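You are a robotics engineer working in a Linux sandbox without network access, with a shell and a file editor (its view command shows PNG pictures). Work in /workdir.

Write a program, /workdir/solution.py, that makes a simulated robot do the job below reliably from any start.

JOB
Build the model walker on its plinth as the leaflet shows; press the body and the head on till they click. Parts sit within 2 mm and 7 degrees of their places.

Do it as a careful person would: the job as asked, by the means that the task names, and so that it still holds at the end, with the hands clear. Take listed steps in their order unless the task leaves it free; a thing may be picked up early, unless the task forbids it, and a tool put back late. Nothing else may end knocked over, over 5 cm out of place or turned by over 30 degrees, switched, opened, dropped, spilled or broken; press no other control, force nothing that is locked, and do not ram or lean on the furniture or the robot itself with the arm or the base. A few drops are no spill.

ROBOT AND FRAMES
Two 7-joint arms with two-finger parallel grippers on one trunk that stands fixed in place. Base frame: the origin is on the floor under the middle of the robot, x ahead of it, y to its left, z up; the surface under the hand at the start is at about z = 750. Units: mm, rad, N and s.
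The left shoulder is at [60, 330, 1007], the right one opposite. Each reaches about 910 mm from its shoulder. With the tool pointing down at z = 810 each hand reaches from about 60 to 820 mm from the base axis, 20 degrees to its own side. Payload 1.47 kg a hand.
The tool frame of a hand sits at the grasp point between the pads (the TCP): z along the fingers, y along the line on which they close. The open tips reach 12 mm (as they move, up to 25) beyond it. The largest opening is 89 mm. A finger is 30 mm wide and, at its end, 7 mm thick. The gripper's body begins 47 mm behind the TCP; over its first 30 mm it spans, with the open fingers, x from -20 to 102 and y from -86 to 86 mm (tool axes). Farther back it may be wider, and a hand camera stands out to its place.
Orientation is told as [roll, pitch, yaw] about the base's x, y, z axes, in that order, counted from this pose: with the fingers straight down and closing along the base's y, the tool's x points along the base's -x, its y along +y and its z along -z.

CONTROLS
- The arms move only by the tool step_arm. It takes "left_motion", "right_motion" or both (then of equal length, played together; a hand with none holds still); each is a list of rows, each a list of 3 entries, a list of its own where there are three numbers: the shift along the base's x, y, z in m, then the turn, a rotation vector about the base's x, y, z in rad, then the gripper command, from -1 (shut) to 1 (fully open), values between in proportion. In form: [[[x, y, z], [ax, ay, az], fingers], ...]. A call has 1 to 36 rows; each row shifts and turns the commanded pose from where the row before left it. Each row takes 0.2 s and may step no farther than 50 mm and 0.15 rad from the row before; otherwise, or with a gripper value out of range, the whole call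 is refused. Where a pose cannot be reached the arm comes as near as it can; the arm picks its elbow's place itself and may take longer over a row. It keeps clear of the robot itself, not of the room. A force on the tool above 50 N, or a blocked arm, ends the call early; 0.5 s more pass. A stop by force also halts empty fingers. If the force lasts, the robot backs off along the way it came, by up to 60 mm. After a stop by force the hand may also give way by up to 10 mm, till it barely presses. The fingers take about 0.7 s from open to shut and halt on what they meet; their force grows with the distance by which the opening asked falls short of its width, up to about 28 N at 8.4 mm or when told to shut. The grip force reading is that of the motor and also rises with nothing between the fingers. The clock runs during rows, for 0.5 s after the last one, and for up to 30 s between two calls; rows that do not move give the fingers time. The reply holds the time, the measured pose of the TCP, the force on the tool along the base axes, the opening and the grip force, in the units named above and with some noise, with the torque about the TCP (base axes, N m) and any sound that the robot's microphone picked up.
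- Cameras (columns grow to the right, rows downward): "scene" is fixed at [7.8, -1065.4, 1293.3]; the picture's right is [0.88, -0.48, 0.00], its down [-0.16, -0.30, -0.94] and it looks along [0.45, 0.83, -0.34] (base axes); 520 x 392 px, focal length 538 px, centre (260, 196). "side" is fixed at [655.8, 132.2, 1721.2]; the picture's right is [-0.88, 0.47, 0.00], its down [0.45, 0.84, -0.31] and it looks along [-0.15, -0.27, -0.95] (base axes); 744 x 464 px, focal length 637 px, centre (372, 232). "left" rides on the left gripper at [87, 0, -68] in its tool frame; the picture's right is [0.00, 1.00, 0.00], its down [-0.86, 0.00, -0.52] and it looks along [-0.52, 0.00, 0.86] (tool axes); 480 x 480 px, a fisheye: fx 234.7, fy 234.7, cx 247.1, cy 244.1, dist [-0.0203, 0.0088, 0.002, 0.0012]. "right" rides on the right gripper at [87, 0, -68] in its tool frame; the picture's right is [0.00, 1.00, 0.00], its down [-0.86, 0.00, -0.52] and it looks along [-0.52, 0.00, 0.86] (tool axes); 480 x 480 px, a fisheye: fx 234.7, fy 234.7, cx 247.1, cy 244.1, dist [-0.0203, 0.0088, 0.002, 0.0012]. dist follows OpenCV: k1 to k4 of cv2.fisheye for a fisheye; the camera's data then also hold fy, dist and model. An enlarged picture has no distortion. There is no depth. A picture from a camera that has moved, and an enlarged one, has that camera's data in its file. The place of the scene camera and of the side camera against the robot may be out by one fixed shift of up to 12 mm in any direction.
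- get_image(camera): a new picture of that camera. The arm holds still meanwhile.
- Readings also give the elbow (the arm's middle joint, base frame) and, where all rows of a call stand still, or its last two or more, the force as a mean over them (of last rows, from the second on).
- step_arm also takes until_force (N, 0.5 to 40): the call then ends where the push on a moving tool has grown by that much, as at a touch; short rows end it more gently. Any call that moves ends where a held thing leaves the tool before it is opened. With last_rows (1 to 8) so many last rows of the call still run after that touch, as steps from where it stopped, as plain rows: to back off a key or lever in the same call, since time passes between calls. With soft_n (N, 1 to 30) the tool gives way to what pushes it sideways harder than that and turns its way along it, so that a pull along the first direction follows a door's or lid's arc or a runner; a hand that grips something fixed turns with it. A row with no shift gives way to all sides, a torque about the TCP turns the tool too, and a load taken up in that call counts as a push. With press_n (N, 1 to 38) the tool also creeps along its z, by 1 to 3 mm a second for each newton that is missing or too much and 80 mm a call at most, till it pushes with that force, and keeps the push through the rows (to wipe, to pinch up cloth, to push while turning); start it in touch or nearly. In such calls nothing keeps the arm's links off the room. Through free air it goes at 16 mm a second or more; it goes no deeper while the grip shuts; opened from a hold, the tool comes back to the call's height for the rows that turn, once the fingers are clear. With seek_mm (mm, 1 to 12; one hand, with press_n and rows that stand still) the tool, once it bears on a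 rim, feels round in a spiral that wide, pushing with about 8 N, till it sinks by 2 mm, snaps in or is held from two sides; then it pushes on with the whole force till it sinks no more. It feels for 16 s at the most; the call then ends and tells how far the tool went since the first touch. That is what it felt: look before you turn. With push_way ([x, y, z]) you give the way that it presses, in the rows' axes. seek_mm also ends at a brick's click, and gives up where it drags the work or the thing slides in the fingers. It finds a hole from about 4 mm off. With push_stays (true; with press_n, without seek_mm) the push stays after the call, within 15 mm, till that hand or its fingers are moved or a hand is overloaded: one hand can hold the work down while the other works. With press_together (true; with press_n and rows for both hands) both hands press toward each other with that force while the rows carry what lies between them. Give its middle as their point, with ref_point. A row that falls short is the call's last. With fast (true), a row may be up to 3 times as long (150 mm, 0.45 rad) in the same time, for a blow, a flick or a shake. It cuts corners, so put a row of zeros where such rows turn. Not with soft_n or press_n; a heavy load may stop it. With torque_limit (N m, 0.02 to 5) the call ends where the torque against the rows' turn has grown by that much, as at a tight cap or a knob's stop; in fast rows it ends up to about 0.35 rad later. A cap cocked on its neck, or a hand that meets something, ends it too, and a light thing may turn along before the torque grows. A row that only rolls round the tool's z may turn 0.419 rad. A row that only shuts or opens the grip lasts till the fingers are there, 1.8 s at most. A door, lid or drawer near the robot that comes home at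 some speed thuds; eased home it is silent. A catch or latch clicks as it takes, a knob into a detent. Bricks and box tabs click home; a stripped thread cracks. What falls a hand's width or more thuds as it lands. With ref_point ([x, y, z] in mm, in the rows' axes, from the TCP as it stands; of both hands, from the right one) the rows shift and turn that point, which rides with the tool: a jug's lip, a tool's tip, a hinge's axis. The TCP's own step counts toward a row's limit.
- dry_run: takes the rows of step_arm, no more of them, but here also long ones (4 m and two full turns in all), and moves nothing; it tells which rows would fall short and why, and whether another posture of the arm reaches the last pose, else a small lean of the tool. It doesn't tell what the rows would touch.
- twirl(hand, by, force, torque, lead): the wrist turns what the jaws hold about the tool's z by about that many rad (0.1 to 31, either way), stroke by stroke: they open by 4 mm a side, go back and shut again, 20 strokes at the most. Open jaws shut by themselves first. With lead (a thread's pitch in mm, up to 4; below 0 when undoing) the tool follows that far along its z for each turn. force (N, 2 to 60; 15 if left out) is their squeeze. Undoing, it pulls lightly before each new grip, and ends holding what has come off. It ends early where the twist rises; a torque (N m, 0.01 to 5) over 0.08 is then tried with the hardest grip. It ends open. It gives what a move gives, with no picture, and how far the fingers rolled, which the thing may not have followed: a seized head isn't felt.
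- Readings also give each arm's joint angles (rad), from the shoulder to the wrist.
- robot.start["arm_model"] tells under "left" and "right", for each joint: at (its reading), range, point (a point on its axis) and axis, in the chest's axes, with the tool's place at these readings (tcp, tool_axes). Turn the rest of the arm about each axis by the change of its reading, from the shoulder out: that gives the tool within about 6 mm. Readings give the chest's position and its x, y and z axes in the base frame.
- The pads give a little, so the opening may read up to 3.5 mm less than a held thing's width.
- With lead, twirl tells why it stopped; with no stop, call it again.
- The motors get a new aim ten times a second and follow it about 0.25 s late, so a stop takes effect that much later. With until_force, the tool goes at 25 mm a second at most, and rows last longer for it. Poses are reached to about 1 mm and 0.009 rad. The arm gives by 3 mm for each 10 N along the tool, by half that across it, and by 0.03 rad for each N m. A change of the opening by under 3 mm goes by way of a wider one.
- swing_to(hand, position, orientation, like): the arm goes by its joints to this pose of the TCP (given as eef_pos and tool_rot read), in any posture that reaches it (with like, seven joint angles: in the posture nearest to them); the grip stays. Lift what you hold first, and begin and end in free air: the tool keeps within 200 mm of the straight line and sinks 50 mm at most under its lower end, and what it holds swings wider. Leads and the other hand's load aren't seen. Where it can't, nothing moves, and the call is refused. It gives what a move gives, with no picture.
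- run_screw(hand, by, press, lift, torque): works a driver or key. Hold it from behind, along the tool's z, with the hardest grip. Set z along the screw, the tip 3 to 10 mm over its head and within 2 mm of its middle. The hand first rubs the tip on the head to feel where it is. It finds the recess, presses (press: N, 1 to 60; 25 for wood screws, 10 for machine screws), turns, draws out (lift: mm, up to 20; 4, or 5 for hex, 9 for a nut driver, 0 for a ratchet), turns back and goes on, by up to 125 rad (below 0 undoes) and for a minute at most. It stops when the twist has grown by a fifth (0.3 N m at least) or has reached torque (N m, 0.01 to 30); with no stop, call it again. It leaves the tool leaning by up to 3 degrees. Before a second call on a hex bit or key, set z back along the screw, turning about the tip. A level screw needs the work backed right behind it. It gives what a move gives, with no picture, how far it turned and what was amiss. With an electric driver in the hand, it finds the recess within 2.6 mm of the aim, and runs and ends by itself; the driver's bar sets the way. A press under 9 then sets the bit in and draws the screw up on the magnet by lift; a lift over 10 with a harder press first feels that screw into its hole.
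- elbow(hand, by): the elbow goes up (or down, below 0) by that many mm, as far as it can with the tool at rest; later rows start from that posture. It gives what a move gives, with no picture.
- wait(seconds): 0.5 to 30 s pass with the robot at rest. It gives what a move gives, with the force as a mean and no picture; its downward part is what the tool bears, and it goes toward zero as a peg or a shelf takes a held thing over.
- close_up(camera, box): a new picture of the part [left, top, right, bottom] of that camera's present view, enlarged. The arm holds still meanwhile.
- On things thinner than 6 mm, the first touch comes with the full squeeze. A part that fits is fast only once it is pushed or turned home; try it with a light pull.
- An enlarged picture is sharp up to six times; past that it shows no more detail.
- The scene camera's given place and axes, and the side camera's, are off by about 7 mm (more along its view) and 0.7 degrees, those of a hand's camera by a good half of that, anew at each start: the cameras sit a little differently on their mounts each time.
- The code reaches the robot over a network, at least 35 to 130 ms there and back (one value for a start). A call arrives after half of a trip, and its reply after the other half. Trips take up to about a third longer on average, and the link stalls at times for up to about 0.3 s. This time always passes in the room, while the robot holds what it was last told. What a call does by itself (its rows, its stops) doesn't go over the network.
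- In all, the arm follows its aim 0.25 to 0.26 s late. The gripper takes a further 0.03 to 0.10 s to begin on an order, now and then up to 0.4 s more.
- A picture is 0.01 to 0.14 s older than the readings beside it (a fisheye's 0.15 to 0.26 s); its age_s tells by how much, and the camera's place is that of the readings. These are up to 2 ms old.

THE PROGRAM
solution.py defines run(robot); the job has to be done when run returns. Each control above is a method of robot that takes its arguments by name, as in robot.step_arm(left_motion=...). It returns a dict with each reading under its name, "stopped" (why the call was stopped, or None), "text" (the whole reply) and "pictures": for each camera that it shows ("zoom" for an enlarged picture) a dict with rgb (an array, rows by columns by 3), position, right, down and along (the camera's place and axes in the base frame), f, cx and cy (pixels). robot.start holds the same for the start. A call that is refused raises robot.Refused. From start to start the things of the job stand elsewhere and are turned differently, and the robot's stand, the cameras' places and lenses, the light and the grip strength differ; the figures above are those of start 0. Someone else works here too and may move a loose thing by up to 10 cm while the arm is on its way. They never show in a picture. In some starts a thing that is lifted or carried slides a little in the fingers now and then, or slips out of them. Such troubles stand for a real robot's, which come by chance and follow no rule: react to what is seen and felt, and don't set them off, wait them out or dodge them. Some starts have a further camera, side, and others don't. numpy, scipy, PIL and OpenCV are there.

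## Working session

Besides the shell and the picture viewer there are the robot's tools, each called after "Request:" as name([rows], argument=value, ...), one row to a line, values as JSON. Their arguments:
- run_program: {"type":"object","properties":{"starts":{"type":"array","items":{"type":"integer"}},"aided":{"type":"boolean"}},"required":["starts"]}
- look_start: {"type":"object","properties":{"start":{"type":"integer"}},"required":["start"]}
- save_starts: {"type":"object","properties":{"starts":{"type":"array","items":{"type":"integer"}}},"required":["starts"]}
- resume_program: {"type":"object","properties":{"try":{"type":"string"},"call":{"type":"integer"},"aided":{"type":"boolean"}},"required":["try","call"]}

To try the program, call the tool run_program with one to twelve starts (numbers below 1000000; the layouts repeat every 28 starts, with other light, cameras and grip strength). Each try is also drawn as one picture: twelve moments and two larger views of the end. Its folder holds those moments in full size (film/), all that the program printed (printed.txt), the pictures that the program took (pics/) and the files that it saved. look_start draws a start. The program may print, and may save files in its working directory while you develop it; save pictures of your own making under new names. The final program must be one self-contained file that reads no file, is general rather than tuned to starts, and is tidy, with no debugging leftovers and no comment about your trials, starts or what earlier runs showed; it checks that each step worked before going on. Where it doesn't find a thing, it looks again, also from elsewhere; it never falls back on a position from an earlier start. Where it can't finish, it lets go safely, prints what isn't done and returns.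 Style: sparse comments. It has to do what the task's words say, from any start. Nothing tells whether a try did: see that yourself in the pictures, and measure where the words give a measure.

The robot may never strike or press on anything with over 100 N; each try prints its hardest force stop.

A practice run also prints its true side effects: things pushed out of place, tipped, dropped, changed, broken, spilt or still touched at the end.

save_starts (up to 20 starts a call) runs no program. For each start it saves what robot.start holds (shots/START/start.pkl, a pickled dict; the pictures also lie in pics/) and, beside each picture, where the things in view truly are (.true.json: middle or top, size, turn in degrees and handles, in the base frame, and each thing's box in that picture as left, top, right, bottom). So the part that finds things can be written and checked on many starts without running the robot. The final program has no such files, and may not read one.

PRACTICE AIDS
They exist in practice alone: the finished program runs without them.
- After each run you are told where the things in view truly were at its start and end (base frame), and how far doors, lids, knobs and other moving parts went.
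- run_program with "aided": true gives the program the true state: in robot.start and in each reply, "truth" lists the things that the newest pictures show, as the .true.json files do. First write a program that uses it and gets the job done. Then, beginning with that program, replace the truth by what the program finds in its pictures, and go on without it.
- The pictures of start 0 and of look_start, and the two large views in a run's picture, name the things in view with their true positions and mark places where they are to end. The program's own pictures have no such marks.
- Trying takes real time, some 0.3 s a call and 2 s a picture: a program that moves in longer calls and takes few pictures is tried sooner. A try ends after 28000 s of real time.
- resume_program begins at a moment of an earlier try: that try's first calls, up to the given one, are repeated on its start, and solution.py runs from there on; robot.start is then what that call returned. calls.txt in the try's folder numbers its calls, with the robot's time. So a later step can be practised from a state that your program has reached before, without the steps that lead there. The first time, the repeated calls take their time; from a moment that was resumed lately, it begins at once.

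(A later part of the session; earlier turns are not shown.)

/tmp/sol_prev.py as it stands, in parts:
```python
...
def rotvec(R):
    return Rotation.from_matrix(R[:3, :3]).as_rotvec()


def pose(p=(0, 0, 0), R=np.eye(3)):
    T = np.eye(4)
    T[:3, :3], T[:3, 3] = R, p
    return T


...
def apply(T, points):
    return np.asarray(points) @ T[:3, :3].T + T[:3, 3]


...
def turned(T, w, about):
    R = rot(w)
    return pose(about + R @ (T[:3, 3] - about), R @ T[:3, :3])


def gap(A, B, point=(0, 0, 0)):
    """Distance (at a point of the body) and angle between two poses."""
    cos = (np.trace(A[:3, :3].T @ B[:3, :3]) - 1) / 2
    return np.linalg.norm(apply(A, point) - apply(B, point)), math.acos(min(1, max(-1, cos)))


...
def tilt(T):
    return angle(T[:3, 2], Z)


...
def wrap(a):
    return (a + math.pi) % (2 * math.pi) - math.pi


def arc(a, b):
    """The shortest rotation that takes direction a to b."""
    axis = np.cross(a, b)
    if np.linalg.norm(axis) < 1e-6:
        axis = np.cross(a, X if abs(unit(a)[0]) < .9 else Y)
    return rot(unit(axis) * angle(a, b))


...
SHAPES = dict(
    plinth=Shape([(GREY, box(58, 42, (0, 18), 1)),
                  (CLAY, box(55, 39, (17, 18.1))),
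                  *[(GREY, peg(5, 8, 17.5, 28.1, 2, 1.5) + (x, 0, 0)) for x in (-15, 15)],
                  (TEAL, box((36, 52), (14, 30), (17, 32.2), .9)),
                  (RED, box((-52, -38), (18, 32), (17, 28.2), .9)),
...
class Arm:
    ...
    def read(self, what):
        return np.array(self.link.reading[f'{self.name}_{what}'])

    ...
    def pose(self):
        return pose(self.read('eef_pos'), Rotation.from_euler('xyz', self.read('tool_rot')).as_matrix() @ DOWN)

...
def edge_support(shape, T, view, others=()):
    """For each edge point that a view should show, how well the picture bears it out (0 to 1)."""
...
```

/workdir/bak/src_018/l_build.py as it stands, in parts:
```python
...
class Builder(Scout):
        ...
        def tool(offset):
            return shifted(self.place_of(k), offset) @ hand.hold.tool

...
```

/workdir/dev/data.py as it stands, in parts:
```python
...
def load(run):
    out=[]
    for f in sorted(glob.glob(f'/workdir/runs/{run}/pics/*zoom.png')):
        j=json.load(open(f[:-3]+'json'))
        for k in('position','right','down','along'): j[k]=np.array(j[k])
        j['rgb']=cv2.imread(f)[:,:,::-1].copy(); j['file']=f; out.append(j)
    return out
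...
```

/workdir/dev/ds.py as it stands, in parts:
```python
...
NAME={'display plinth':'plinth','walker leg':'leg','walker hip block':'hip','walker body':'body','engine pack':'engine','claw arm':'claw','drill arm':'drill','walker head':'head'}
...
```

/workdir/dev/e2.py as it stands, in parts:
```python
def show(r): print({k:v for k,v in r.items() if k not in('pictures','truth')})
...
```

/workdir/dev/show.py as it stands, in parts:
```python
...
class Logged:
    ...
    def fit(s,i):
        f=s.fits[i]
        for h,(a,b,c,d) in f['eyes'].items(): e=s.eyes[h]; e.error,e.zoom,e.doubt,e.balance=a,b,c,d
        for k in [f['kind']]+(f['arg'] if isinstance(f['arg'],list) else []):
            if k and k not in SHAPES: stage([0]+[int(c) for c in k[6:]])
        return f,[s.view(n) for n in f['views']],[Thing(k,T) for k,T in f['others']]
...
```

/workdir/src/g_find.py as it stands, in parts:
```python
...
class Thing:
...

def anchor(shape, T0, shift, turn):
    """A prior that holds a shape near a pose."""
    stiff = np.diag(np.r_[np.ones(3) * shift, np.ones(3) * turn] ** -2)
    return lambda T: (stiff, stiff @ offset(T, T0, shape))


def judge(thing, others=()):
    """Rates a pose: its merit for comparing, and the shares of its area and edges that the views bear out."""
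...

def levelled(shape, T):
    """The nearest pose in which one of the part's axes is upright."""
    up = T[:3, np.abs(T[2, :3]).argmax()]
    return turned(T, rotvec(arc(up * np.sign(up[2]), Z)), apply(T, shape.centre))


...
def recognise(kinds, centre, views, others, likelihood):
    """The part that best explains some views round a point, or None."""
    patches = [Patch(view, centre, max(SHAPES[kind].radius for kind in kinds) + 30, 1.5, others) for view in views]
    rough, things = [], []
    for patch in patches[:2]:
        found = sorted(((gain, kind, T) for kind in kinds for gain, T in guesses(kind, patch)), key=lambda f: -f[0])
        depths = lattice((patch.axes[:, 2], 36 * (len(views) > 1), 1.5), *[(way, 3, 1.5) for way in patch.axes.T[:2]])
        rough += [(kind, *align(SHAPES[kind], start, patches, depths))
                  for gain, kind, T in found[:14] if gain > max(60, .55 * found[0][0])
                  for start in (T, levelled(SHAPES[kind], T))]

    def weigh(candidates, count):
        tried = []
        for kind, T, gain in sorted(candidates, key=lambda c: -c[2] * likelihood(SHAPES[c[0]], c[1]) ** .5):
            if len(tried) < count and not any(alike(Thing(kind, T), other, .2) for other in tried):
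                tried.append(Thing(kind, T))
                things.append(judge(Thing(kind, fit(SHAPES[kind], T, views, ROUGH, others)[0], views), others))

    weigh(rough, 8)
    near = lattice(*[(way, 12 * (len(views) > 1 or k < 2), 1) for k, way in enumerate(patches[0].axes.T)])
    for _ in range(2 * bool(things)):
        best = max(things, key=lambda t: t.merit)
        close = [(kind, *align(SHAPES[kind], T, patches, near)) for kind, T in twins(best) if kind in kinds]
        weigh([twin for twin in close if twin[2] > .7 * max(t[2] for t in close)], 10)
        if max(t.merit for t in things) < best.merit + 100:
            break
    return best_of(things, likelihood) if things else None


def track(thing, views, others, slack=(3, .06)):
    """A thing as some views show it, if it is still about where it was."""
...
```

```bash
cd /workdir; python dev/t_ins.py $(ls runs | grep ^026); awk '$1>=430 && $1<=500' runs/026_start61/log.txt | sed -E 's/ +/ /g' | cut -c1-170 | head -70
```

```text
026_start61 claw own   body moved held 0.0 after 0.0 | arm short vs body held 0.2 vs rest 0.2 after 1.4 tilt 5  True [-3.3 0.7 1.1] 
026_start61 drill own   body moved held 6.4 after 0.0 | arm short vs body held 8.2 vs rest 1.8 after 55.1 tilt 81  True [2.9 -0.3 -1.1] STOP
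026_start65 claw own   body moved held 0.8 after 0.8 | arm short vs body held 2.1 vs rest 2.1 after 2.1 tilt 5  True [-2.5 -0.3 -0.8] 
026_start65 drill own   body moved held 1.0 after 0.0 | arm short vs body held 0.4 vs rest -0.6 after 1.4 tilt 4  True [2.5 -0.5 -0.6] 
026_start68 claw own   body moved held -0.2 after 0.0 | arm short vs body held 0.6 vs rest 0.8 after 0.8 tilt 4  True [-2.1 -0.3 -0.6] 
026_start68 drill own   body moved held -1.0 after -1.0 | arm short vs body held 0.9 vs rest 0.9 after 0.9 tilt 5  True [2.1 0.7 1.0] 
026_start69 claw own   body moved held -1.0 after 0.0 | arm short vs body held 1.0 vs rest 1.9 after 1.0 tilt 4  True [-2.2 0.6 -0.2] 
026_start69 drill own   body moved held 0.0 after 0.0 | arm short vs body held 1.5 vs rest 1.5 after 1.5 tilt 5  True [2.6 1.0 0.1] 
026_start70 claw own   body moved held -0.0 after 1.4 | arm short vs body held 0.6 vs rest 2.1 after 1.3 tilt 4  True [-2.3 -0.2 0.2] 
026_start70 drill own   body moved held 0.0 after 0.0 | arm short vs body held 2.3 vs rest 2.3 after 1.5 tilt 5  True [2.2 0.4 0.3] 
026_start88 claw own   body moved held 1.0 after 0.0 | arm short vs body held 0.5 vs rest -0.5 after 1.5 tilt 5  True [-2.0 -0.2 0.1] 
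026_start88 drill own   body moved held 1.0 after 1.0 | arm short vs body held 0.0 vs rest 0.0 after 2.0 tilt 5  True [2.2 -0.1 -0.1] STOP
 434 c267 check_seat 
 434 c268 #76 track body [585 -5 881] ag 82/87 moved 1.7/0.3 err [0.5 -0.6 -0.8] yaw 0.2 tilt 0.1/0 v [91] 0.2s
 434 c269 #77 track claw [569 -34 870] ag 86/78 moved 2.0/5.6 err [-0.3 -1.0 -0.6] yaw -0.1 tilt 4.7/5 v [92] 0.2s
 434 c269 => [-2.3 -0.4 -0.9] 4.9 deg
 434 c269 attach 7 drill
 434 c269 grasp right drill w24.0 slant 15 tip [19 0 27] flaw 0.77
 447 c273 #78 track drill [617 -221 773] ag 87/81 moved 2.9/0.4 err [0.1 -0.7 -1.8] yaw -0.7 tilt 0.5/0 v [93] 0.1s
 451 c275 step [-3.7 8.2 -33.8] uf 5 -> [596.9 -212.0 800.5] F [-0.3 -0.7 0.8] op 33.7 
 452 c276 => True op 23.7
 458 c280 #79 track drill [631 11 951] ag 70/51 moved 2.3/6.2 err [-1.4 0.2 -2.6] yaw -2.7 tilt 6.0/0 v [94] 0.7s
 458 c281 #80 track body [584 -4 882] ag 10/79 DOUBT moved 1.6/0.3 err [-1.1 -0.5 -0.2] yaw 0.4 tilt 0.2/0 v [95] 0.7s
 458 c282 #81 track plinth123456 [585 -5 834] ag 84/78 moved 1.2/0.4 v [96] 0.4s
 466 c287 #82 track drill [629 11 872] ag 83/61 moved 1.2/4.8 err [-2.0 -0.3 -1.6] yaw -2.4 tilt 4.6/6 v [97] 0.1s
 466 c288 #83 track body [584 -4 882] ag 78/80 moved 0.8/0.4 err [-0.7 -0.0 -0.1] yaw 0.2 tilt 0.4/0 v [98] 0.1s
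 471 c292 push_home [15.0 -0.6 0.4]
 475 c293 step [-13.9 -10.2 -0.1] uf 3.5 -> [623.9 24.7 898.8] F [0.7 0.9 1.3] op 23.7 stopped in row 15 (right hand): the force on the tool change 
 476 c294 step [-2.8 -2.6 -0.5] uf 3.5 -> [621.1 22.6 900.0] F [0.7 2.2 3.1] op 23.7 
 478 c296 #84 track drill [617 1 872] ag 79/61 moved 0.6/0.9 err [-2.1 0.2 -3.3] yaw -1.9 tilt 0.3/4 v [99] 0.1s
 478 c297 #85 track body [582 -6 888] ag 77/57 moved 6.4/1.5 err [2.3 1.9 3.7] yaw 0.5 tilt 0.9/1 v [100] 0.3s
 478 c298 #86 track plinth123456 [584 -6 834] ag 73/69 moved 0.7/0.6 v [101] 0.3s
 480 c299 => True [2.9 -0.3 -1.1]
 485 c302 check_seat 
 485 c303 #87 track body [584 -4 881] ag 92/85 moved 1.7/0.9 err [-0.7 -0.4 -0.7] yaw 0.3 tilt 0.1/0 v [102] 0.2s
 485 c304 #88 track drill [619 1 870] ag 12/16 DOUBT moved 1.7/4.5 err [-7.2 -81.5 93.0] yaw 100.1 tilt 4.3/81 v [103] 0.7s
 485 c304 TROUBLE the drill is not seen on the model
 485 c304 survey 
 493 c312 review 
 493 c312 #89 track plinth [585 -5 776] ag 81/86 moved 1.1/0.9 err [0.3 -0.3 0.8] yaw 0.4 tilt 0.1/0 v [107, 106] 0.4s
 493 c312 #90 track leg [576 -18 811] ag 83/72 moved 0.3/0.7 err [0.1 -0.4 1.5] yaw -0.2 tilt 0.3/0 v [107, 106] 0.3s
 493 c312 #91 track leg [600 -1 812] ag 81/71 moved 0.3/0.2 err [-0.6 -0.7 1.5] yaw 0.3 tilt 0.2/0 v [107, 106] 0.3s
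 493 c312 #92 track hip [587 -7 852] ag 78/67 moved 0.8/0.7 err [-0.0 -0.6 1.5] yaw 0.6 tilt 0.7/0 v [107, 106] 0.3s
 493 c312 #93 track body [585 -4 883] ag 79/71 moved 0.9/0.8 err [0.1 -0.1 0.6] yaw 0.3 tilt 0.1/0 v [107, 106] 0.3s
 493 c312 #94 track engine [569 18 886] ag 61/73 moved 0.7/2.2 err [-0.3 -0.6 1.2] yaw 0.1 tilt 2.3/2 v [107, 106] 0.2s
 493 c312 #95 track claw [569 -33 872] ag 78/79 moved 2.2/5.6 err [-0.3 -0.4 0.7] yaw -0.1 tilt 5.5/6 v [107, 106] 0.6s
 493 c312 #96 track drill [603 -1 865] ag -17/11 DOUBT moved 15.6/8.4 err [-22.7 -82.6 88.0] yaw 99.0 tilt 8.2/81 v [107, 106] 1.3s
 493 c312 => True 1:[-0.1 -0.2 0.2] 0.7 deg 2:[-0.1 -0.2 0.2] 0.2 deg 3:[0.8 0.1 -0.2] 0.7 deg 4:[-0.1 0.7 -0.6] 0.8 deg 5:[0.1 -0.7 0.2] 2.2 deg 6:[-1.9 -0.4 -1.0] 5.6 d
 493 c314 #97 recog drill [625 81 778] ag 83/68 riv [] err [-1.0 -0.7 0.9] yaw 1.1 tilt 81.3/81 v [108, 109] 5.2s
 493 c314 => missing [] built [0, 1, 2, 3, 4, 5, 6]
 493 c314 attach 7 drill
 493 c314 TROUBLE there is no way to take the drill
 493 c314 survey 
 493 c318 review 
 493 c318 #98 track plinth [585 -5 776] ag 85/91 moved 0.3/0.0 err [0.2 -0.5 1.0] yaw 0.4 tilt 0.1/0 v [113, 112] 0.4s
 493 c318 #99 track leg [576 -18 812] ag 84/73 moved 0.1/0.7 err [0.1 -0.4 1.6] yaw -0.3 tilt 0.3/0 v [113, 112] 0.3s
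 493 c318 #100 track leg [600 -1 812] ag 81/70 moved 0.1/0.2 err [-0.7 -0.6 1.6] yaw 0.4 tilt 0.2/0 v [113, 112] 0.3s
 493 c318 #101 track hip [587 -7 852] ag 73/65 moved 0.5/0.6 err [-0.3 -0.7 1.7] yaw 0.1 tilt 0.6/0 v [113, 112] 0.3s
 493 c318 #102 track body [585 -4 883] ag 83/73 moved 0.8/0.6 err [-0.0 -0.4 0.7] yaw 0.2 tilt 0.1/0 v [113, 112] 0.4s
 493 c318 #103 track engine [569 18 886] ag 59/74 DOUBT moved 0.5/2.3 err [-0.4 -0.5 1.4] yaw 0.2 tilt 2.3/2 v [113, 112] 0.3s
 493 c318 #104 track claw [569 -33 872] ag 78/79 moved 2.0/5.6 err [-0.4 -0.4 0.8] yaw -0.0 tilt 5.5/6 v [113, 112] 0.4s
 493 c318 => True 1:[-0.0 -0.0 0.0] 0.7 deg 2:[0.1 -0.1 0.0] 0.2 deg 3:[0.5 0.1 0.0] 0.6 deg 4:[-0.0 0.4 -0.7] 0.6 deg 5:[0.3 -0.4 0.2] 2.3 deg 6:[-1.7 -0.3 -1.1] 5.6 deg
 493 c318 => missing [] built [0, 1, 2, 3, 4, 5, 6]
 493 c318 attach 7 drill
 493 c318 TROUBLE there is no way to take the drill
 493 c318 survey 
 493 c322 review 
 493 c322 #105 track plinth [585 -6 776] ag 85/91 moved 0.4/0.0 err [0.1 -0.7 0.6] yaw 0.4 tilt 0.1/0 v [117, 116] 0.4s
 493 c322 #106 track leg [576 -18 811] ag 83/73 moved 0.4/0.8 err [-0.1 -0.3 1.5] yaw -0.3 tilt 0.3/0 v [117, 116] 0.3s
 493 c322 #107 track leg [600 -1 811] ag 81/70 moved 0.4/0.2 err [-0.8 -0.6 1.5] yaw 0.3 tilt 0.1/0 v [117, 116] 0.3s
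 493 c322 #108 track hip [587 -7 852] ag 70/63 moved 0.6/0.7 err [-0.5 -0.5 1.6] yaw 0.1 tilt 0.7/0 v [117, 116] 0.2s
 493 c322 #109 track body [585 -4 882] ag 84/72 moved 0.9/0.7 err [-0.1 -0.4 0.4] yaw 0.2 tilt 0.1/0 v [117, 116] 0.3s
 493 c322 #110 track engine [569 19 886] ag 58/73 DOUBT moved 0.6/2.3 err [-0.5 -0.5 1.2] yaw 0.2 tilt 2.3/2 v [117, 116] 0.3s
 493 c322 #111 track claw [569 -33 872] ag 79/79 moved 1.9/5.6 err [-0.4 -0.1 0.6] yaw -0.0 tilt 5.5/6 v [117, 116] 0.5s
 493 c322 => True 1:[0.2 0.2 0.3] 0.8 deg 2:[0.2 0.1 0.2] 0.2 deg 3:[0.6 0.2 -0.0] 0.7 deg 4:[-0.1 0.3 -0.8] 0.7 deg 5:[0.3 -0.4 0.3] 2.3 deg 6:[-1.6 -0.1 -1.0] 5.6 deg
 493 c322 => missing [] built [0, 1, 2, 3, 4, 5, 6]
 493 c322 attach 7 drill
 493 c322 TROUBLE there is no way to take the drill
 493 c322 survey 
 493 c326 review 
 493 c326 #112 track plinth [585 -6 776] ag 85/89 moved 0.1/0.0 err [0.1 -0.6 0.6] yaw 0.4 tilt 0.1/0 v [121, 120] 0.4s
 493 c326 #113 track leg [576 -18 811] ag 83/73 moved 0.4/0.8 err [-0.0 -0.3 1.4] yaw -0.3 tilt 0.3/0 v [121, 120] 0.3s
```

```bash
cd /workdir; S=370 python dev/show.py 026_start61 79 82 84 85 80 97 v104 v105
```

```text
(no output)
```

View /tmp/v.png

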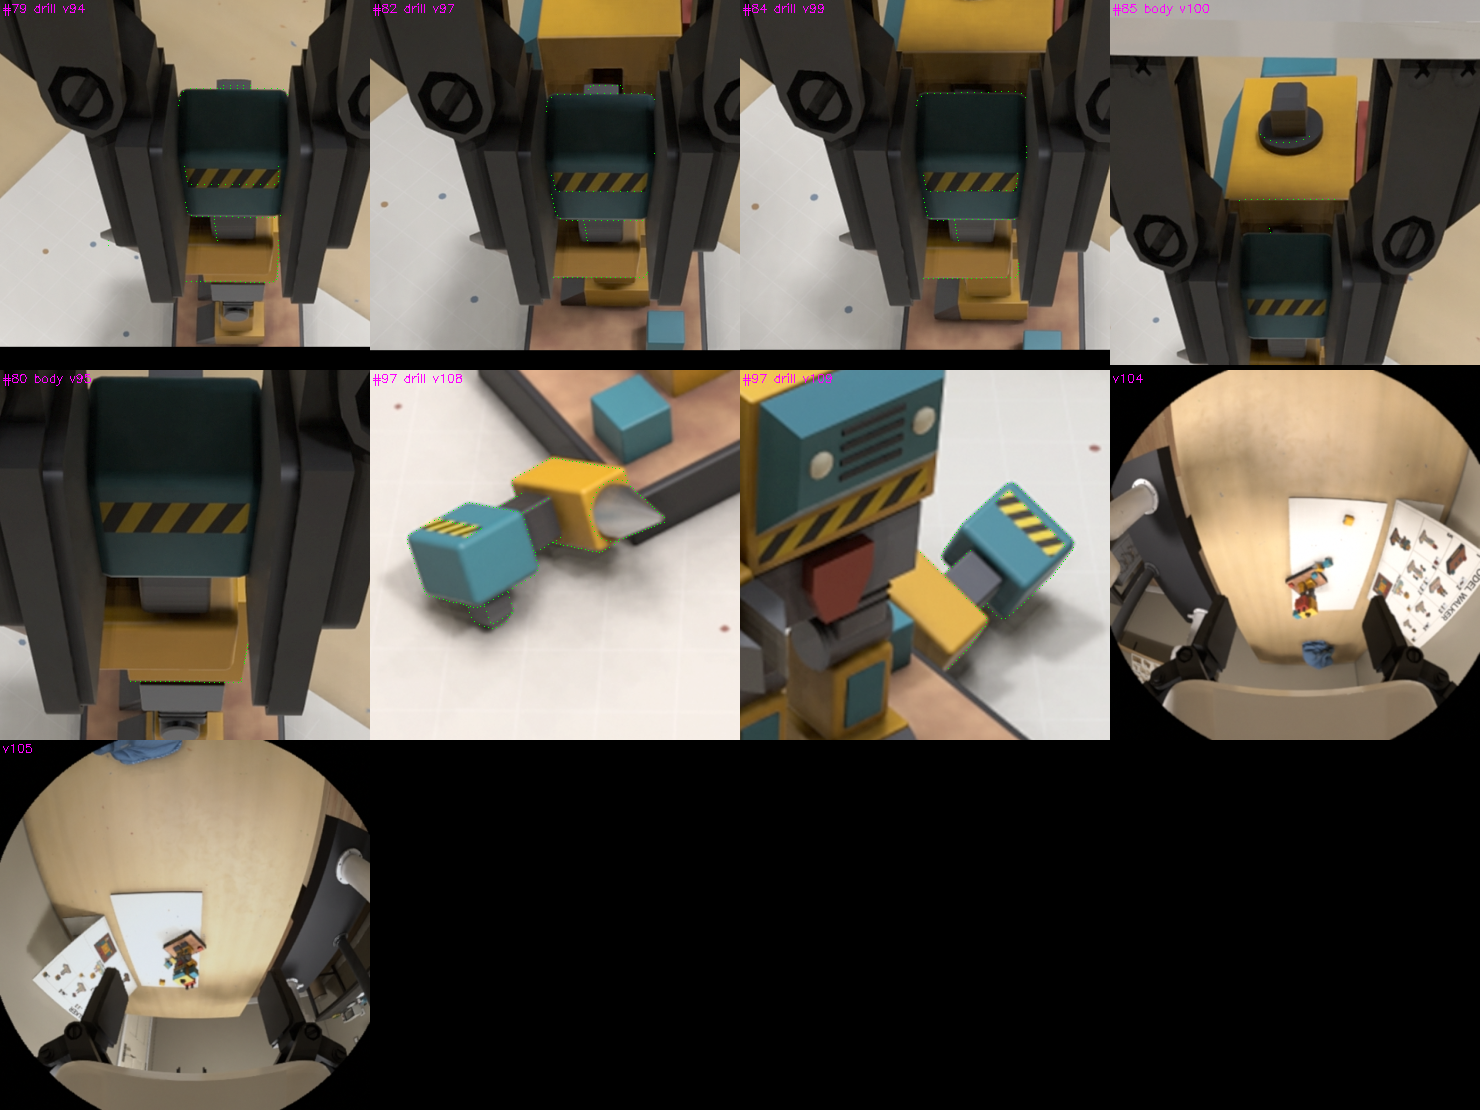

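```bash
cd /workdir; python - <<'EOF'
def sub(p,a,b):
    s=open(p).read(); assert s.count(a)==1,(p,a,s.count(a)); open(p,'w').write(s.replace(a,b))
sub('src/g_find.py','''def anchor(shape, T0, shift, turn):
    """A prior that holds a shape near a pose."""
    stiff = np.diag(np.r_[np.ones(3) * shift, np.ones(3) * turn] ** -2)
''','''def anchor(shape, T0, shift, turn, hinge=None):
    """A prior that holds a shape near a pose; with a hinge, it lets it turn about that direction alone."""
    stiff = np.diag(np.r_[np.ones(3) * shift, np.ones(3) * turn] ** -2)
    if hinge is not None:
        stiff[3:, 3:] += (np.eye(3) - np.outer(hinge, hinge)) / .001 ** 2
''')
sub('src/g_find.py','''def levelled(shape, T):
    """The nearest pose in which one of the part's axes is upright."""
    up = T[:3, np.abs(T[2, :3]).argmax()]
    return turned(T, rotvec(arc(up * np.sign(up[2]), Z)), apply(T, shape.centre))
''','''def squared(shape, T, way=Z):
    """The nearest pose in which one of the part's axes lies along a direction."""
    axis = T[:3, np.abs(way @ T[:3, :3]).argmax()]
    return turned(T, rotvec(arc(axis * np.sign(axis @ way), way)), apply(T, shape.centre))
''')
sub('src/g_find.py','levelled(SHAPES[kind], T)','squared(SHAPES[kind], T)')
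EOF
cat > dev/t_held.py <<'EOF'
"""in-hand tracks: free against pad-parallel"""
exec(open('/workdir/dev/show.py').read().split("if __name__")[0])
R=[]
for d in sys.argv[1:]:
    L=Logged(d)
    for i,f in enumerate(L.fits):
        if f['name']!='track' or not f['slack'] or f['slack'][1]!=.1: continue
        f,V,O=L.fit(i); sh=SHAPES[f['kind']]; ax=V[0].tool[:3,1]
        c=[x for x in V[0].truth if NAME.get(x['name'])==f['kind']]
        if not c: continue
        x=min(c,key=lambda x:np.linalg.norm(apply(f['T0'],sh.centre)-x['centre']))
        a=track(Thing(f['kind'],f['T0']),V,O,(3,.1)); b=track(Thing(f['kind'],squared(sh,f['T0'],ax)),V,O,(3,.1,ax))
        def e(t): return np.r_[t.centre-x['centre'],np.degrees(wrap(math.atan2(t.pose[1,0],t.pose[0,0])-np.radians(x['yaw']))) if x['tilt']<60 else 0,np.degrees(tilt(t.pose))-x['tilt'],t.agreement,t.merit]
        R.append((d,i,f['kind'],e(a),e(b),np.degrees(gap(a.pose,b.pose)[1]),gap(a.pose,b.pose,sh.centre)[0]))
pickle.dump(R,open('/tmp/held_%s.pkl'%sys.argv[1],'wb'))
EOF
rm -f /tmp/held_*; time (python dev/t_held.py 026_start61 026_start65 026_start68 026_start69 026_start70 026_start88 022_start56 & python dev/t_held.py 023_start62 023_start63 023_start64 023_start66 023_start67 022_start59; wait)
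cat > /tmp/h.py <<'EOF'
import pickle,glob,numpy as np
np.set_printoptions(precision=2,suppress=True,linewidth=200)
R=sum((pickle.load(open(f,'rb')) for f in glob.glob('/tmp/held_*')),[])
for k in sorted({r[2] for r in R}):
    S=[r for r in R if r[2]==k and np.abs(r[3][:3]).max()<5]
    for j in (3,4):
        A=np.array([r[j] for r in S]); print(k,len(S),'free' if j==3 else 'pad ','rms',np.sqrt((A[:,:5]**2).mean(0)),'ag',A[:,5:7].mean(0))
for r in R:
    if r[5]>2.2 or r[6]>1.5: print(r[0][-7:],r[1],r[2],r[3].round(1)[:5],r[3][5:].round(2),r[4].round(1)[:5],r[4][5:].round(2),'%.1f %.1f'%r[5:])
EOF
python /tmp/h.py
```

```text
body 28 free rms [1.05 1.04 0.79 0.34 0.41] ag [0.9  0.82]
body 28 pad  rms [1.04 1.04 0.8  0.35 0.41] ag [0.9  0.82]
claw 76 free rms [1.31 0.8  0.69 0.62 0.59] ag [0.78 0.75]
claw 76 pad  rms [1.35 0.82 0.7  0.26 0.69] ag [0.78 0.73]
drill 58 free rms [0.97 0.96 0.83 0.83 1.09] ag [0.73 0.74]
drill 58 pad  rms [0.9  0.98 0.69 0.44 0.86] ag [0.73 0.73]
engine 30 free rms [0.82 0.89 0.67 0.27 0.34] ag [0.7  0.77]
engine 30 pad  rms [0.81 0.9  0.67 0.26 0.54] ag [0.7  0.77]
head 25 free rms [1.47 1.27 0.9  0.29 0.47] ag [0.85 0.78]
head 25 pad  rms [1.48 1.27 0.88 0.32 0.53] ag [0.85 0.77]
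hip 26 free rms [0.95 1.12 0.8  0.34 0.52] ag [0.87 0.78]
hip 26 pad  rms [0.93 1.09 0.77 0.34 1.95] ag [0.87 0.74]
leg 54 free rms [1.13 0.9  0.92 0.38 0.33] ag [0.85 0.77]
leg 54 pad  rms [1.15 0.92 0.97 0.3  0.36] ag [0.85 0.76]
plinth 10 free rms [0.78 0.52 0.78 0.32 0.49] ag [0.7 0.8]
plinth 10 pad  rms [0.75 0.5  0.79 0.31 0.47] ag [0.7 0.8]
start62 161 drill [ 0.2 -0.7  0.3  1.2  1. ] [  0.68   0.67 408.84] [ 0.2 -0.9  0.  -0.5  0.8] [  0.67   0.65 399.82] 2.4 0.3
start62 204 drill [ 0.4 -0.5 -0.5  1.4  0.3] [  0.62   0.65 335.14] [ 0.2 -0.9 -0.6 -0.3  0.1] [  0.58   0.61 317.3 ] 2.5 0.4
start63 35 hip [-0.5  0.9 -0.3 -0.6 -0. ] [   0.85    0.85 1274.32] [-0.3  0.7  0.2 -0.3 -6.9] [  0.84   0.41 835.37] 6.8 0.6
start63 39 hip [-1.2  0.4 -1.  -0.1  0.3] [   0.85    0.85 1215.95] [-1.3  0.4 -0.9  0.2  6.6] [  0.85   0.42 805.52] 6.8 0.2
start67 79 claw [-2.6  1.   0.1  0.2  0.5] [  0.78   0.71 942.12] [-1.5  0.9  1.3  0.1  1.1] [  0.76   0.7  907.08] 1.5 1.6
start61 79 drill [-1.4  0.2 -2.6 -2.7  6. ] [  0.71   0.52 511.58] [-0.5 -0.6 -2.2 -0.6  5.3] [  0.72   0.58 548.3 ] 3.6 1.3
start61 82 drill [-2.  -0.3 -1.6 -2.4 -1.4] [  0.83   0.62 885.22] [-0.4 -1.1 -0.5  0.2 -0.8] [  0.85   0.71 955.69] 5.0 2.1
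start61 84 drill [-2.1  0.2 -3.3 -1.9 -3.7] [  0.8    0.62 556.55] [-0.5 -0.6 -1.9 -0.2  0.2] [  0.82   0.7  646.68] 4.5 2.2
start56 78 drill [ 0.5 -0.3  0.7 -0.5  0.8] [  0.77   0.65 626.98] [ 1.2 -0.3  1.1  0.7  0.3] [  0.79   0.72 692.7 ] 2.3 0.8
start56 81 drill [ 1.  -0.7  1.5 -1.  -1.5] [  0.84   0.57 814.29] [ 1.8 -1.   1.7  0.2 -0.1] [  0.8    0.65 838.57] 2.7 0.8
real	0m43.130s
user	1m14.830s
sys	0m0.487s
```

```bash
cd /workdir; cat > dev/t_lean.py <<'EOF'
"""body after an arm's push: several leans"""
exec(open('/workdir/dev/show.py').read().split("if __name__")[0])
import re
for d in sys.argv[1:]:
    L=Logged(d); lines=open(L.d+'/log.txt').read().split('\n'); kind=None
    for i,l in enumerate(lines):
        m=re.search(r'attach \d (\w+)',l)
        if m: kind=m.group(1)
        if 'push_home' in l and kind in('claw','drill'):
            j=next(j for j in range(i,len(lines)) if '=>' in lines[j]); n=[int(x) for l in lines[i:j] for x in re.findall(r'#(\d+) track body',l)]
            if not n: continue
            f,V,O=L.fit(n[0]); T0=f['T0']; sh=SHAPES['body']; way=T0[:3,0]*(1 if kind=='claw' else -1)
            x=[x for x in V[0].truth if x['name']=='walker body'][0]; o='%s %s true %.1f logged %.1f |'%(d[-7:],kind,(x['centre']-apply(T0,sh.centre))@way,(f['T']-T0)[:3,3]@way)
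            S=[track(Thing('body',turned(T0,np.cross(Z,way)*by/100,T0[:3,3]-79*Z)),V,O,(1.5,.02)) for by in (0,3.5,7)]
            for s in S: o+=' %.1f m%d %d/%d a%d |'%((s.centre-apply(T0,sh.centre))@way,s.merit,*(100*np.array(s.agreement)),s.area)
            print(o,'best %.1f'%((max(S,key=lambda s:s.merit).centre-apply(T0,sh.centre))@way),flush=True)
EOF
python dev/t_lean.py 026_start61 026_start65 026_start68 026_start69 026_start70 026_start88 022_start56 > /tmp/o1 & python dev/t_lean.py 023_start62 023_start63 023_start64 023_start66 023_start67 022_start59; wait; cat /tmp/o1
```

```text
start62 claw true -3.1 logged -0.7 | -0.2 m425 51/77 a592 | 1.9 m428 52/75 a594 | 5.2 m416 53/58 a622 | best 1.9
start62 drill true 1.6 logged 0.5 | 0.8 m3977 79/84 a3551 | 1.3 m3982 79/84 a3541 | 1.4 m3959 79/84 a3548 | best 1.3
start62 drill true 5.8 logged 4.2 | 4.1 m2226 90/93 a1813 | 4.4 m2229 90/93 a1819 | 4.3 m2224 91/93 a1808 | best 4.4
start62 drill true 6.1 logged 5.4 | 5.4 m2291 91/92 a1786 | 5.5 m2281 91/92 a1780 | 5.8 m2297 90/92 a1805 | best 5.8
start62 drill true 1.8 logged 0.8 | 0.8 m2383 88/86 a1967 | 0.8 m2374 88/86 a1958 | 0.8 m2371 88/86 a1955 | best 0.8
start63 claw true -1.3 logged -0.1 | -0.1 m273 45/81 a416 | 2.5 m264 41/82 a432 | 8.6 m255 53/0 a446 | best -0.1
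start63 claw true -0.7 logged 1.0 | 0.9 m591 50/79 a780 | 1.6 m607 51/79 a784 | 10.6 m485 52/39 a841 | best 1.6
start63 drill true 1.2 logged 0.2 | 0.1 m2440 89/86 a2040 | 0.6 m2423 89/86 a2051 | -0.4 m2337 88/83 a2047 | best 0.1
start64 claw true -2.2 logged -0.6 | -0.5 m712 58/83 a745 | 0.7 m708 57/84 a756 | 1.8 m718 58/82 a763 | best 1.8
start64 drill true 0.9 logged 0.6 | 0.6 m2483 87/90 a2100 | 0.5 m2495 88/90 a2080 | 0.4 m2495 88/90 a2082 | best 0.4
start66 claw true -0.1 logged 0.1 | -0.1 m2819 91/87 a2298 | -0.2 m2820 92/87 a2275 | -0.2 m2806 91/87 a2266 | best -0.2
start66 drill true 0.6 logged 0.2 | 0.0 m2579 90/90 a2112 | 0.0 m2587 91/90 a2103 | -0.1 m2573 90/90 a2099 | best 0.0
start67 claw true 1.1 logged -0.2 | -0.1 m2519 90/84 a2066 | -0.2 m2490 90/84 a2049 | -0.3 m2479 89/84 a2049 | best -0.1
start67 drill true -0.2 logged 0.1 | 0.2 m2423 87/89 a2120 | 0.6 m2420 87/89 a2120 | 0.0 m2408 87/88 a2103 | best 0.2
start59 claw true 0.2 logged 0.9 | 1.6 m527 58/80 a626 | 2.9 m543 59/80 a638 | 4.0 m545 58/79 a651 | best 4.0
start59 drill true 1.3 logged 0.0 | 0.2 m2453 89/89 a2004 | 0.2 m2439 89/89 a1991 | 0.1 m2415 88/89 a1993 | best 0.2
start59 claw true -1.2 logged 0.0 | -0.0 m294 51/75 a412 | 7.0 m289 58/39 a422 | 8.1 m289 58/39 a423 | best -0.0
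start61 claw true -0.5 logged 1.3 | 1.0 m462 60/68 a585 | 2.0 m467 60/70 a587 | 3.1 m464 61/61 a599 | best 2.0
start61 drill true 5.8 logged 3.3 | 3.5 m436 78/53 a457 | 5.9 m473 71/79 a482 | 6.9 m469 70/78 a482 | best 5.9
start65 claw true -2.1 logged 0.3 | 0.3 m280 52/77 a386 | 2.8 m272 48/77 a403 | 10.0 m293 62/0 a412 | best 10.0
start65 drill true 1.7 logged 0.4 | 0.4 m2492 89/91 a2008 | 0.5 m2476 89/91 a1997 | 0.3 m2503 90/91 a1999 | best 0.3
start68 claw true 0.5 logged 0.8 | 0.9 m565 66/81 a631 | 1.8 m554 64/79 a640 | 3.1 m573 66/78 a649 | best 3.1
start68 drill true -0.6 logged -0.0 | -0.4 m2316 84/85 a1971 | -0.6 m2330 86/85 a1956 | -0.6 m2325 85/85 a1955 | best -0.6
start69 claw true -1.7 logged -0.2 | -0.1 m471 49/83 a625 | 1.0 m452 46/83 a636 | 2.3 m478 50/80 a649 | best 2.3
start69 drill true 0.3 logged 0.4 | 0.1 m2394 87/84 a2007 | -0.0 m2403 88/84 a2003 | -0.0 m2393 88/84 a2000 | best -0.0
start70 claw true -0.6 logged 0.8 | 0.6 m507 56/73 a667 | 1.5 m517 56/77 a672 | 3.2 m530 57/75 a683 | best 3.2
start70 drill true 0.1 logged 1.0 | 0.1 m2316 82/81 a2094 | -0.1 m2323 82/81 a2094 | -0.2 m2309 82/81 a2091 | best -0.1
start88 claw true -2.4 logged 0.3 | 0.3 m660 56/87 a671 | 1.6 m642 53/84 a682 | 3.0 m657 55/83 a684 | best 0.3
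start88 drill true -0.4 logged 0.8 | 0.8 m615 64/80 a604 | 1.6 m621 64/80 a611 | 2.8 m603 62/77 a611 | best 1.6
start56 claw true 0.3 logged -0.0 | -0.1 m363 52/73 a518 | 2.2 m376 52/75 a535 | 4.4 m369 52/64 a549 | best 2.2
start56 drill true -1.3 logged -0.2 | -0.2 m149 49/71 a161 | 1.8 m140 43/73 a160 | 7.2 m87 49/11 a170 | best -0.2
```

```bash
cd /workdir; python - <<'EOF'
s=open('dev/t_lean.py').read()
a=s.index("            S=[track"); 
s=s[:a]+'''            B=np.arange(-3,10.5,1.5); S=[judge(Thing('body',turned(T0,np.cross(Z,way)*by/100,T0[:3,3]-79*Z),V),O) for by in B]
            print(o,' '.join('%4d'%s.merit for s in S),'best %.1f'%B[np.argmax([s.merit for s in S])],flush=True)
'''
open('dev/t_lean.py','w').write(s)
EOF
python dev/t_lean.py 026_start61 026_start65 026_start68 026_start69 026_start70 026_start88 022_start56 > /tmp/o1 & python dev/t_lean.py 023_start62 023_start63 023_start64 023_start66 023_start67 022_start59; wait; cat /tmp/o1
```

```text
start62 claw true -3.1 logged -0.7 |  264  317  433  415  396  366  374  361  329 best 0.0
start62 drill true 1.6 logged 0.5 | 2840 3143 3846 3956 3278 2690 2141 1720 1408 best 1.5
start62 drill true 5.8 logged 4.2 | 1330 1459 1651 1900 2158 1982 1433  975  725 best 3.0
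start62 drill true 6.1 logged 5.4 | 1185 1301 1453 1634 1880 1952 1617 1036  849 best 4.5
start62 drill true 1.8 logged 0.8 | 1586 1795 2363 2173 1621 1318 1032  746  493 best 0.0
start63 claw true -1.3 logged -0.1 |  144  227  275  263  212  223  226  228  239 best 0.0
start63 claw true -0.7 logged 1.0 |  328  374  591  565  477  442  402  421  413 best 0.0
start63 drill true 1.2 logged 0.2 | 1722 1930 2378 2086 1573 1136  825  564  343 best 0.0
start64 claw true -2.2 logged -0.6 |  451  627  726  603  579  477  430  424  348 best 0.0
start64 drill true 0.9 logged 0.6 | 1674 1826 2506 2317 1711 1260  989  676  472 best 0.0
start66 claw true -0.1 logged 0.1 | 1916 2749 2804 2171 1583 1331 1095  775  545 best 0.0
start66 drill true 0.6 logged 0.2 | 1795 2124 2547 2230 1667 1218  894  625  443 best 0.0
start67 claw true 1.1 logged -0.2 | 1554 2207 2423 1658 1461 1177  853  625  450 best 0.0
start67 drill true -0.2 logged 0.1 | 1755 2054 2412 2356 1778 1311 1002  684  487 best 0.0
start59 claw true 0.2 logged 0.9 |  246  316  394  451  457  455  426  449  415 best 3.0
start59 drill true 1.3 logged 0.0 | 1650 2103 2411 1940 1499 1136  918  625  351 best 0.0
start59 claw true -1.2 logged 0.0 |  201  268  274  270  255  283  292  277  297 best 9.0
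start61 claw true -0.5 logged 1.3 |  282  295  446  442  408  402  341  346  306 best 0.0
start61 drill true 5.8 logged 3.3 |   13   98  150  178  259  302  414  434  437 best 9.0
start65 claw true -2.1 logged 0.3 |  147  233  275  277  211  227  234  272  264 best 1.5
start65 drill true 1.7 logged 0.4 | 1639 2021 2497 2192 1573 1256 1061  780  475 best 0.0
start68 claw true 0.5 logged 0.8 |  314  343  532  544  465  456  397  424  385 best 1.5
start68 drill true -0.6 logged -0.0 | 1684 2348 2212 1582 1235 1019  691  412  210 best -1.5
start69 claw true -1.7 logged -0.2 |  283  409  455  425  366  333  325  310  306 best 0.0
start69 drill true 0.3 logged 0.4 | 1654 2314 2369 1836 1409 1108  913  753  434 best 0.0
start70 claw true -0.6 logged 0.8 |  307  403  477  458  412  407  339  344  308 best 0.0
start70 drill true 0.1 logged 1.0 | 1640 2208 2071 1776 1335 1065  807  570  262 best -1.5
start88 claw true -2.4 logged 0.3 |  403  570  654  596  461  415  386  361  329 best 0.0
start88 drill true -0.4 logged 0.8 |  318  515  601  572  473  444  438  403  393 best 0.0
start56 claw true 0.3 logged -0.0 |  218  342  353  289  319  315  303  335  331 best 0.0
start56 drill true -1.3 logged -0.2 |   72  154  141   86  104   88   89   90   92 best -1.5
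```

```bash
cd /workdir; python - <<'EOF'
s=open('dev/t_lean.py').read()
a=s.index("            B=np"); 
s=s[:a]+'''            B=np.arange(-3,10.5,1.); S=[edge_support(sh,turned(T0,np.cross(Z,way)*by/100,T0[:3,3]-79*Z),V[0],O) for by in B]; S=[(s-.3).sum() for s in S]
            S2=[judge(Thing('body',turned(T0,np.cross(Z,way)*by/100,T0[:3,3]-79*Z),V),O).agreement[1]*100 for by in B]
            print(o,' '.join('%2d'%s for s in S2),'best %.1f'%B[np.argmax(S2)],'plain %.1f'%B[np.argmax(S)],flush=True)
'''
open('dev/t_lean.py','w').write(s)
EOF
python dev/t_lean.py 026_start61 026_start65 026_start68 026_start69 026_start70 026_start88 022_start56 > /tmp/o1 & python dev/t_lean.py 023_start62 023_start63 023_start64 023_start66 023_start67 022_start59; wait; cat /tmp/o1
```

```text
start62 claw true -3.1 logged -0.7 | 46 29 45 70 75 37 41 36 29 38 31 34 30 36 best 1.0 plain 1.0
start62 drill true 1.6 logged 0.5 | 43 49 58 78 83 77 59 45 36 32 28 25 23 21 best 1.0 plain 0.0
start62 drill true 5.8 logged 4.2 | 30 34 36 39 44 78 81 75 55 42 34 34 26 28 best 3.0 plain 3.0
start62 drill true 6.1 logged 5.4 | 28 31 33 36 37 39 56 67 68 51 36 31 30 23 best 5.0 plain 4.0
start62 drill true 1.8 logged 0.8 | 35 39 52 83 83 65 43 37 40 35 32 31 28 25 best 0.0 plain 1.0
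start63 claw true -1.3 logged -0.1 | 34 24 81 81 81 19 18 18 19 18 16  9 16 17 best 0.0 plain 0.0
start63 claw true -0.7 logged 1.0 | 38 36 65 74 74 50 42 34 31 31 30 27 26 24 best 0.0 plain 1.0
start63 drill true 1.2 logged 0.2 | 37 43 72 85 73 50 45 40 36 29 29 25 24 22 best 0.0 plain 0.0
start64 claw true -2.2 logged -0.6 | 48 53 76 82 75 53 52 47 32 32 31 24 21 23 best 0.0 plain 0.0
start64 drill true 0.9 logged 0.6 | 36 41 50 89 86 75 49 42 42 34 28 26 26 26 best 0.0 plain 1.0
start66 claw true -0.1 logged 0.1 | 30 40 86 84 60 33 35 32 30 31 28 28 26 24 best -1.0 plain 0.0
start66 drill true 0.6 logged 0.2 | 37 45 86 86 72 46 43 38 35 30 31 26 27 23 best 0.0 plain 0.0
start67 claw true 1.1 logged -0.2 | 21 39 72 77 56 36 34 36 33 30 31 28 26 22 best 0.0 plain 0.0
start67 drill true -0.2 logged 0.1 | 42 47 76 89 88 83 52 45 42 38 35 32 34 31 best 0.0 plain 0.0
start59 claw true 0.2 logged 0.9 | 29 27 34 39 55 53 46 37 33 36 37 33 32 34 best 1.0 plain 2.0
start59 drill true 1.3 logged 0.0 | 31 36 69 85 77 43 42 38 38 34 32 29 27 26 best 0.0 plain 0.0
start59 claw true -1.2 logged 0.0 | 32 12 76 73 73 12 50 58 60 56 32 41 47 29 best -1.0 plain 0.0
start61 claw true -0.5 logged 1.3 | 24 26 51 66 61 40 24 24  8 16 17 14  4 18 best 0.0 plain 0.0
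start61 drill true 5.8 logged 3.3 | 15 17 23 21 29 24 20 28 65 59 47 26 27 32 best 5.0 plain 6.0
start65 claw true -2.1 logged 0.3 | 24  7 15 75 76 76  9 10  4  3  1  1  6  7 best 1.0 plain 1.0
start65 drill true 1.7 logged 0.4 | 32 38 76 91 78 59 44 43 42 39 36 34 27 26 best 0.0 plain 0.0
start68 claw true 0.5 logged 0.8 | 22 29 48 74 78 71 32 25 20 16 34 30 13 12 best 1.0 plain 1.0
start68 drill true -0.6 logged -0.0 | 38 76 84 77 45 38 36 37 33 31 29 24 24 19 best -1.0 plain -1.0
start69 claw true -1.7 logged -0.2 | 41 43 76 78 76 37 41 39 31 36 33 29 35 39 best 0.0 plain 0.0
start69 drill true 0.3 logged 0.4 | 36 58 81 81 62 41 39 33 31 32 32 26 26 24 best -1.0 plain 0.0
start70 claw true -0.6 logged 0.8 | 27 23 69 73 60 40 20 21 20 10 16  8  8 20 best 0.0 plain 0.0
start70 drill true 0.1 logged 1.0 | 34 64 69 62 54 42 36 34 32 30 28 27 25 23 best -1.0 plain 0.0
start88 claw true -2.4 logged 0.3 | 47 52 80 86 82 61 43 41 36 31 28 33 31 31 best 0.0 plain 0.0
start88 drill true -0.4 logged 0.8 | 36 47 71 78 77 52 40 33 29 28 28 30 27 19 best 0.0 plain 0.0
start56 claw true 0.3 logged -0.0 | 31 19 74 71 58 11  2  1  0  1  0  1 13 17 best -1.0 plain 0.0
start56 drill true -1.3 logged -0.2 | 26 20 70 70 69 13 13 10  7 10 11 12  8  9 best -1.0 plain 0.0
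```

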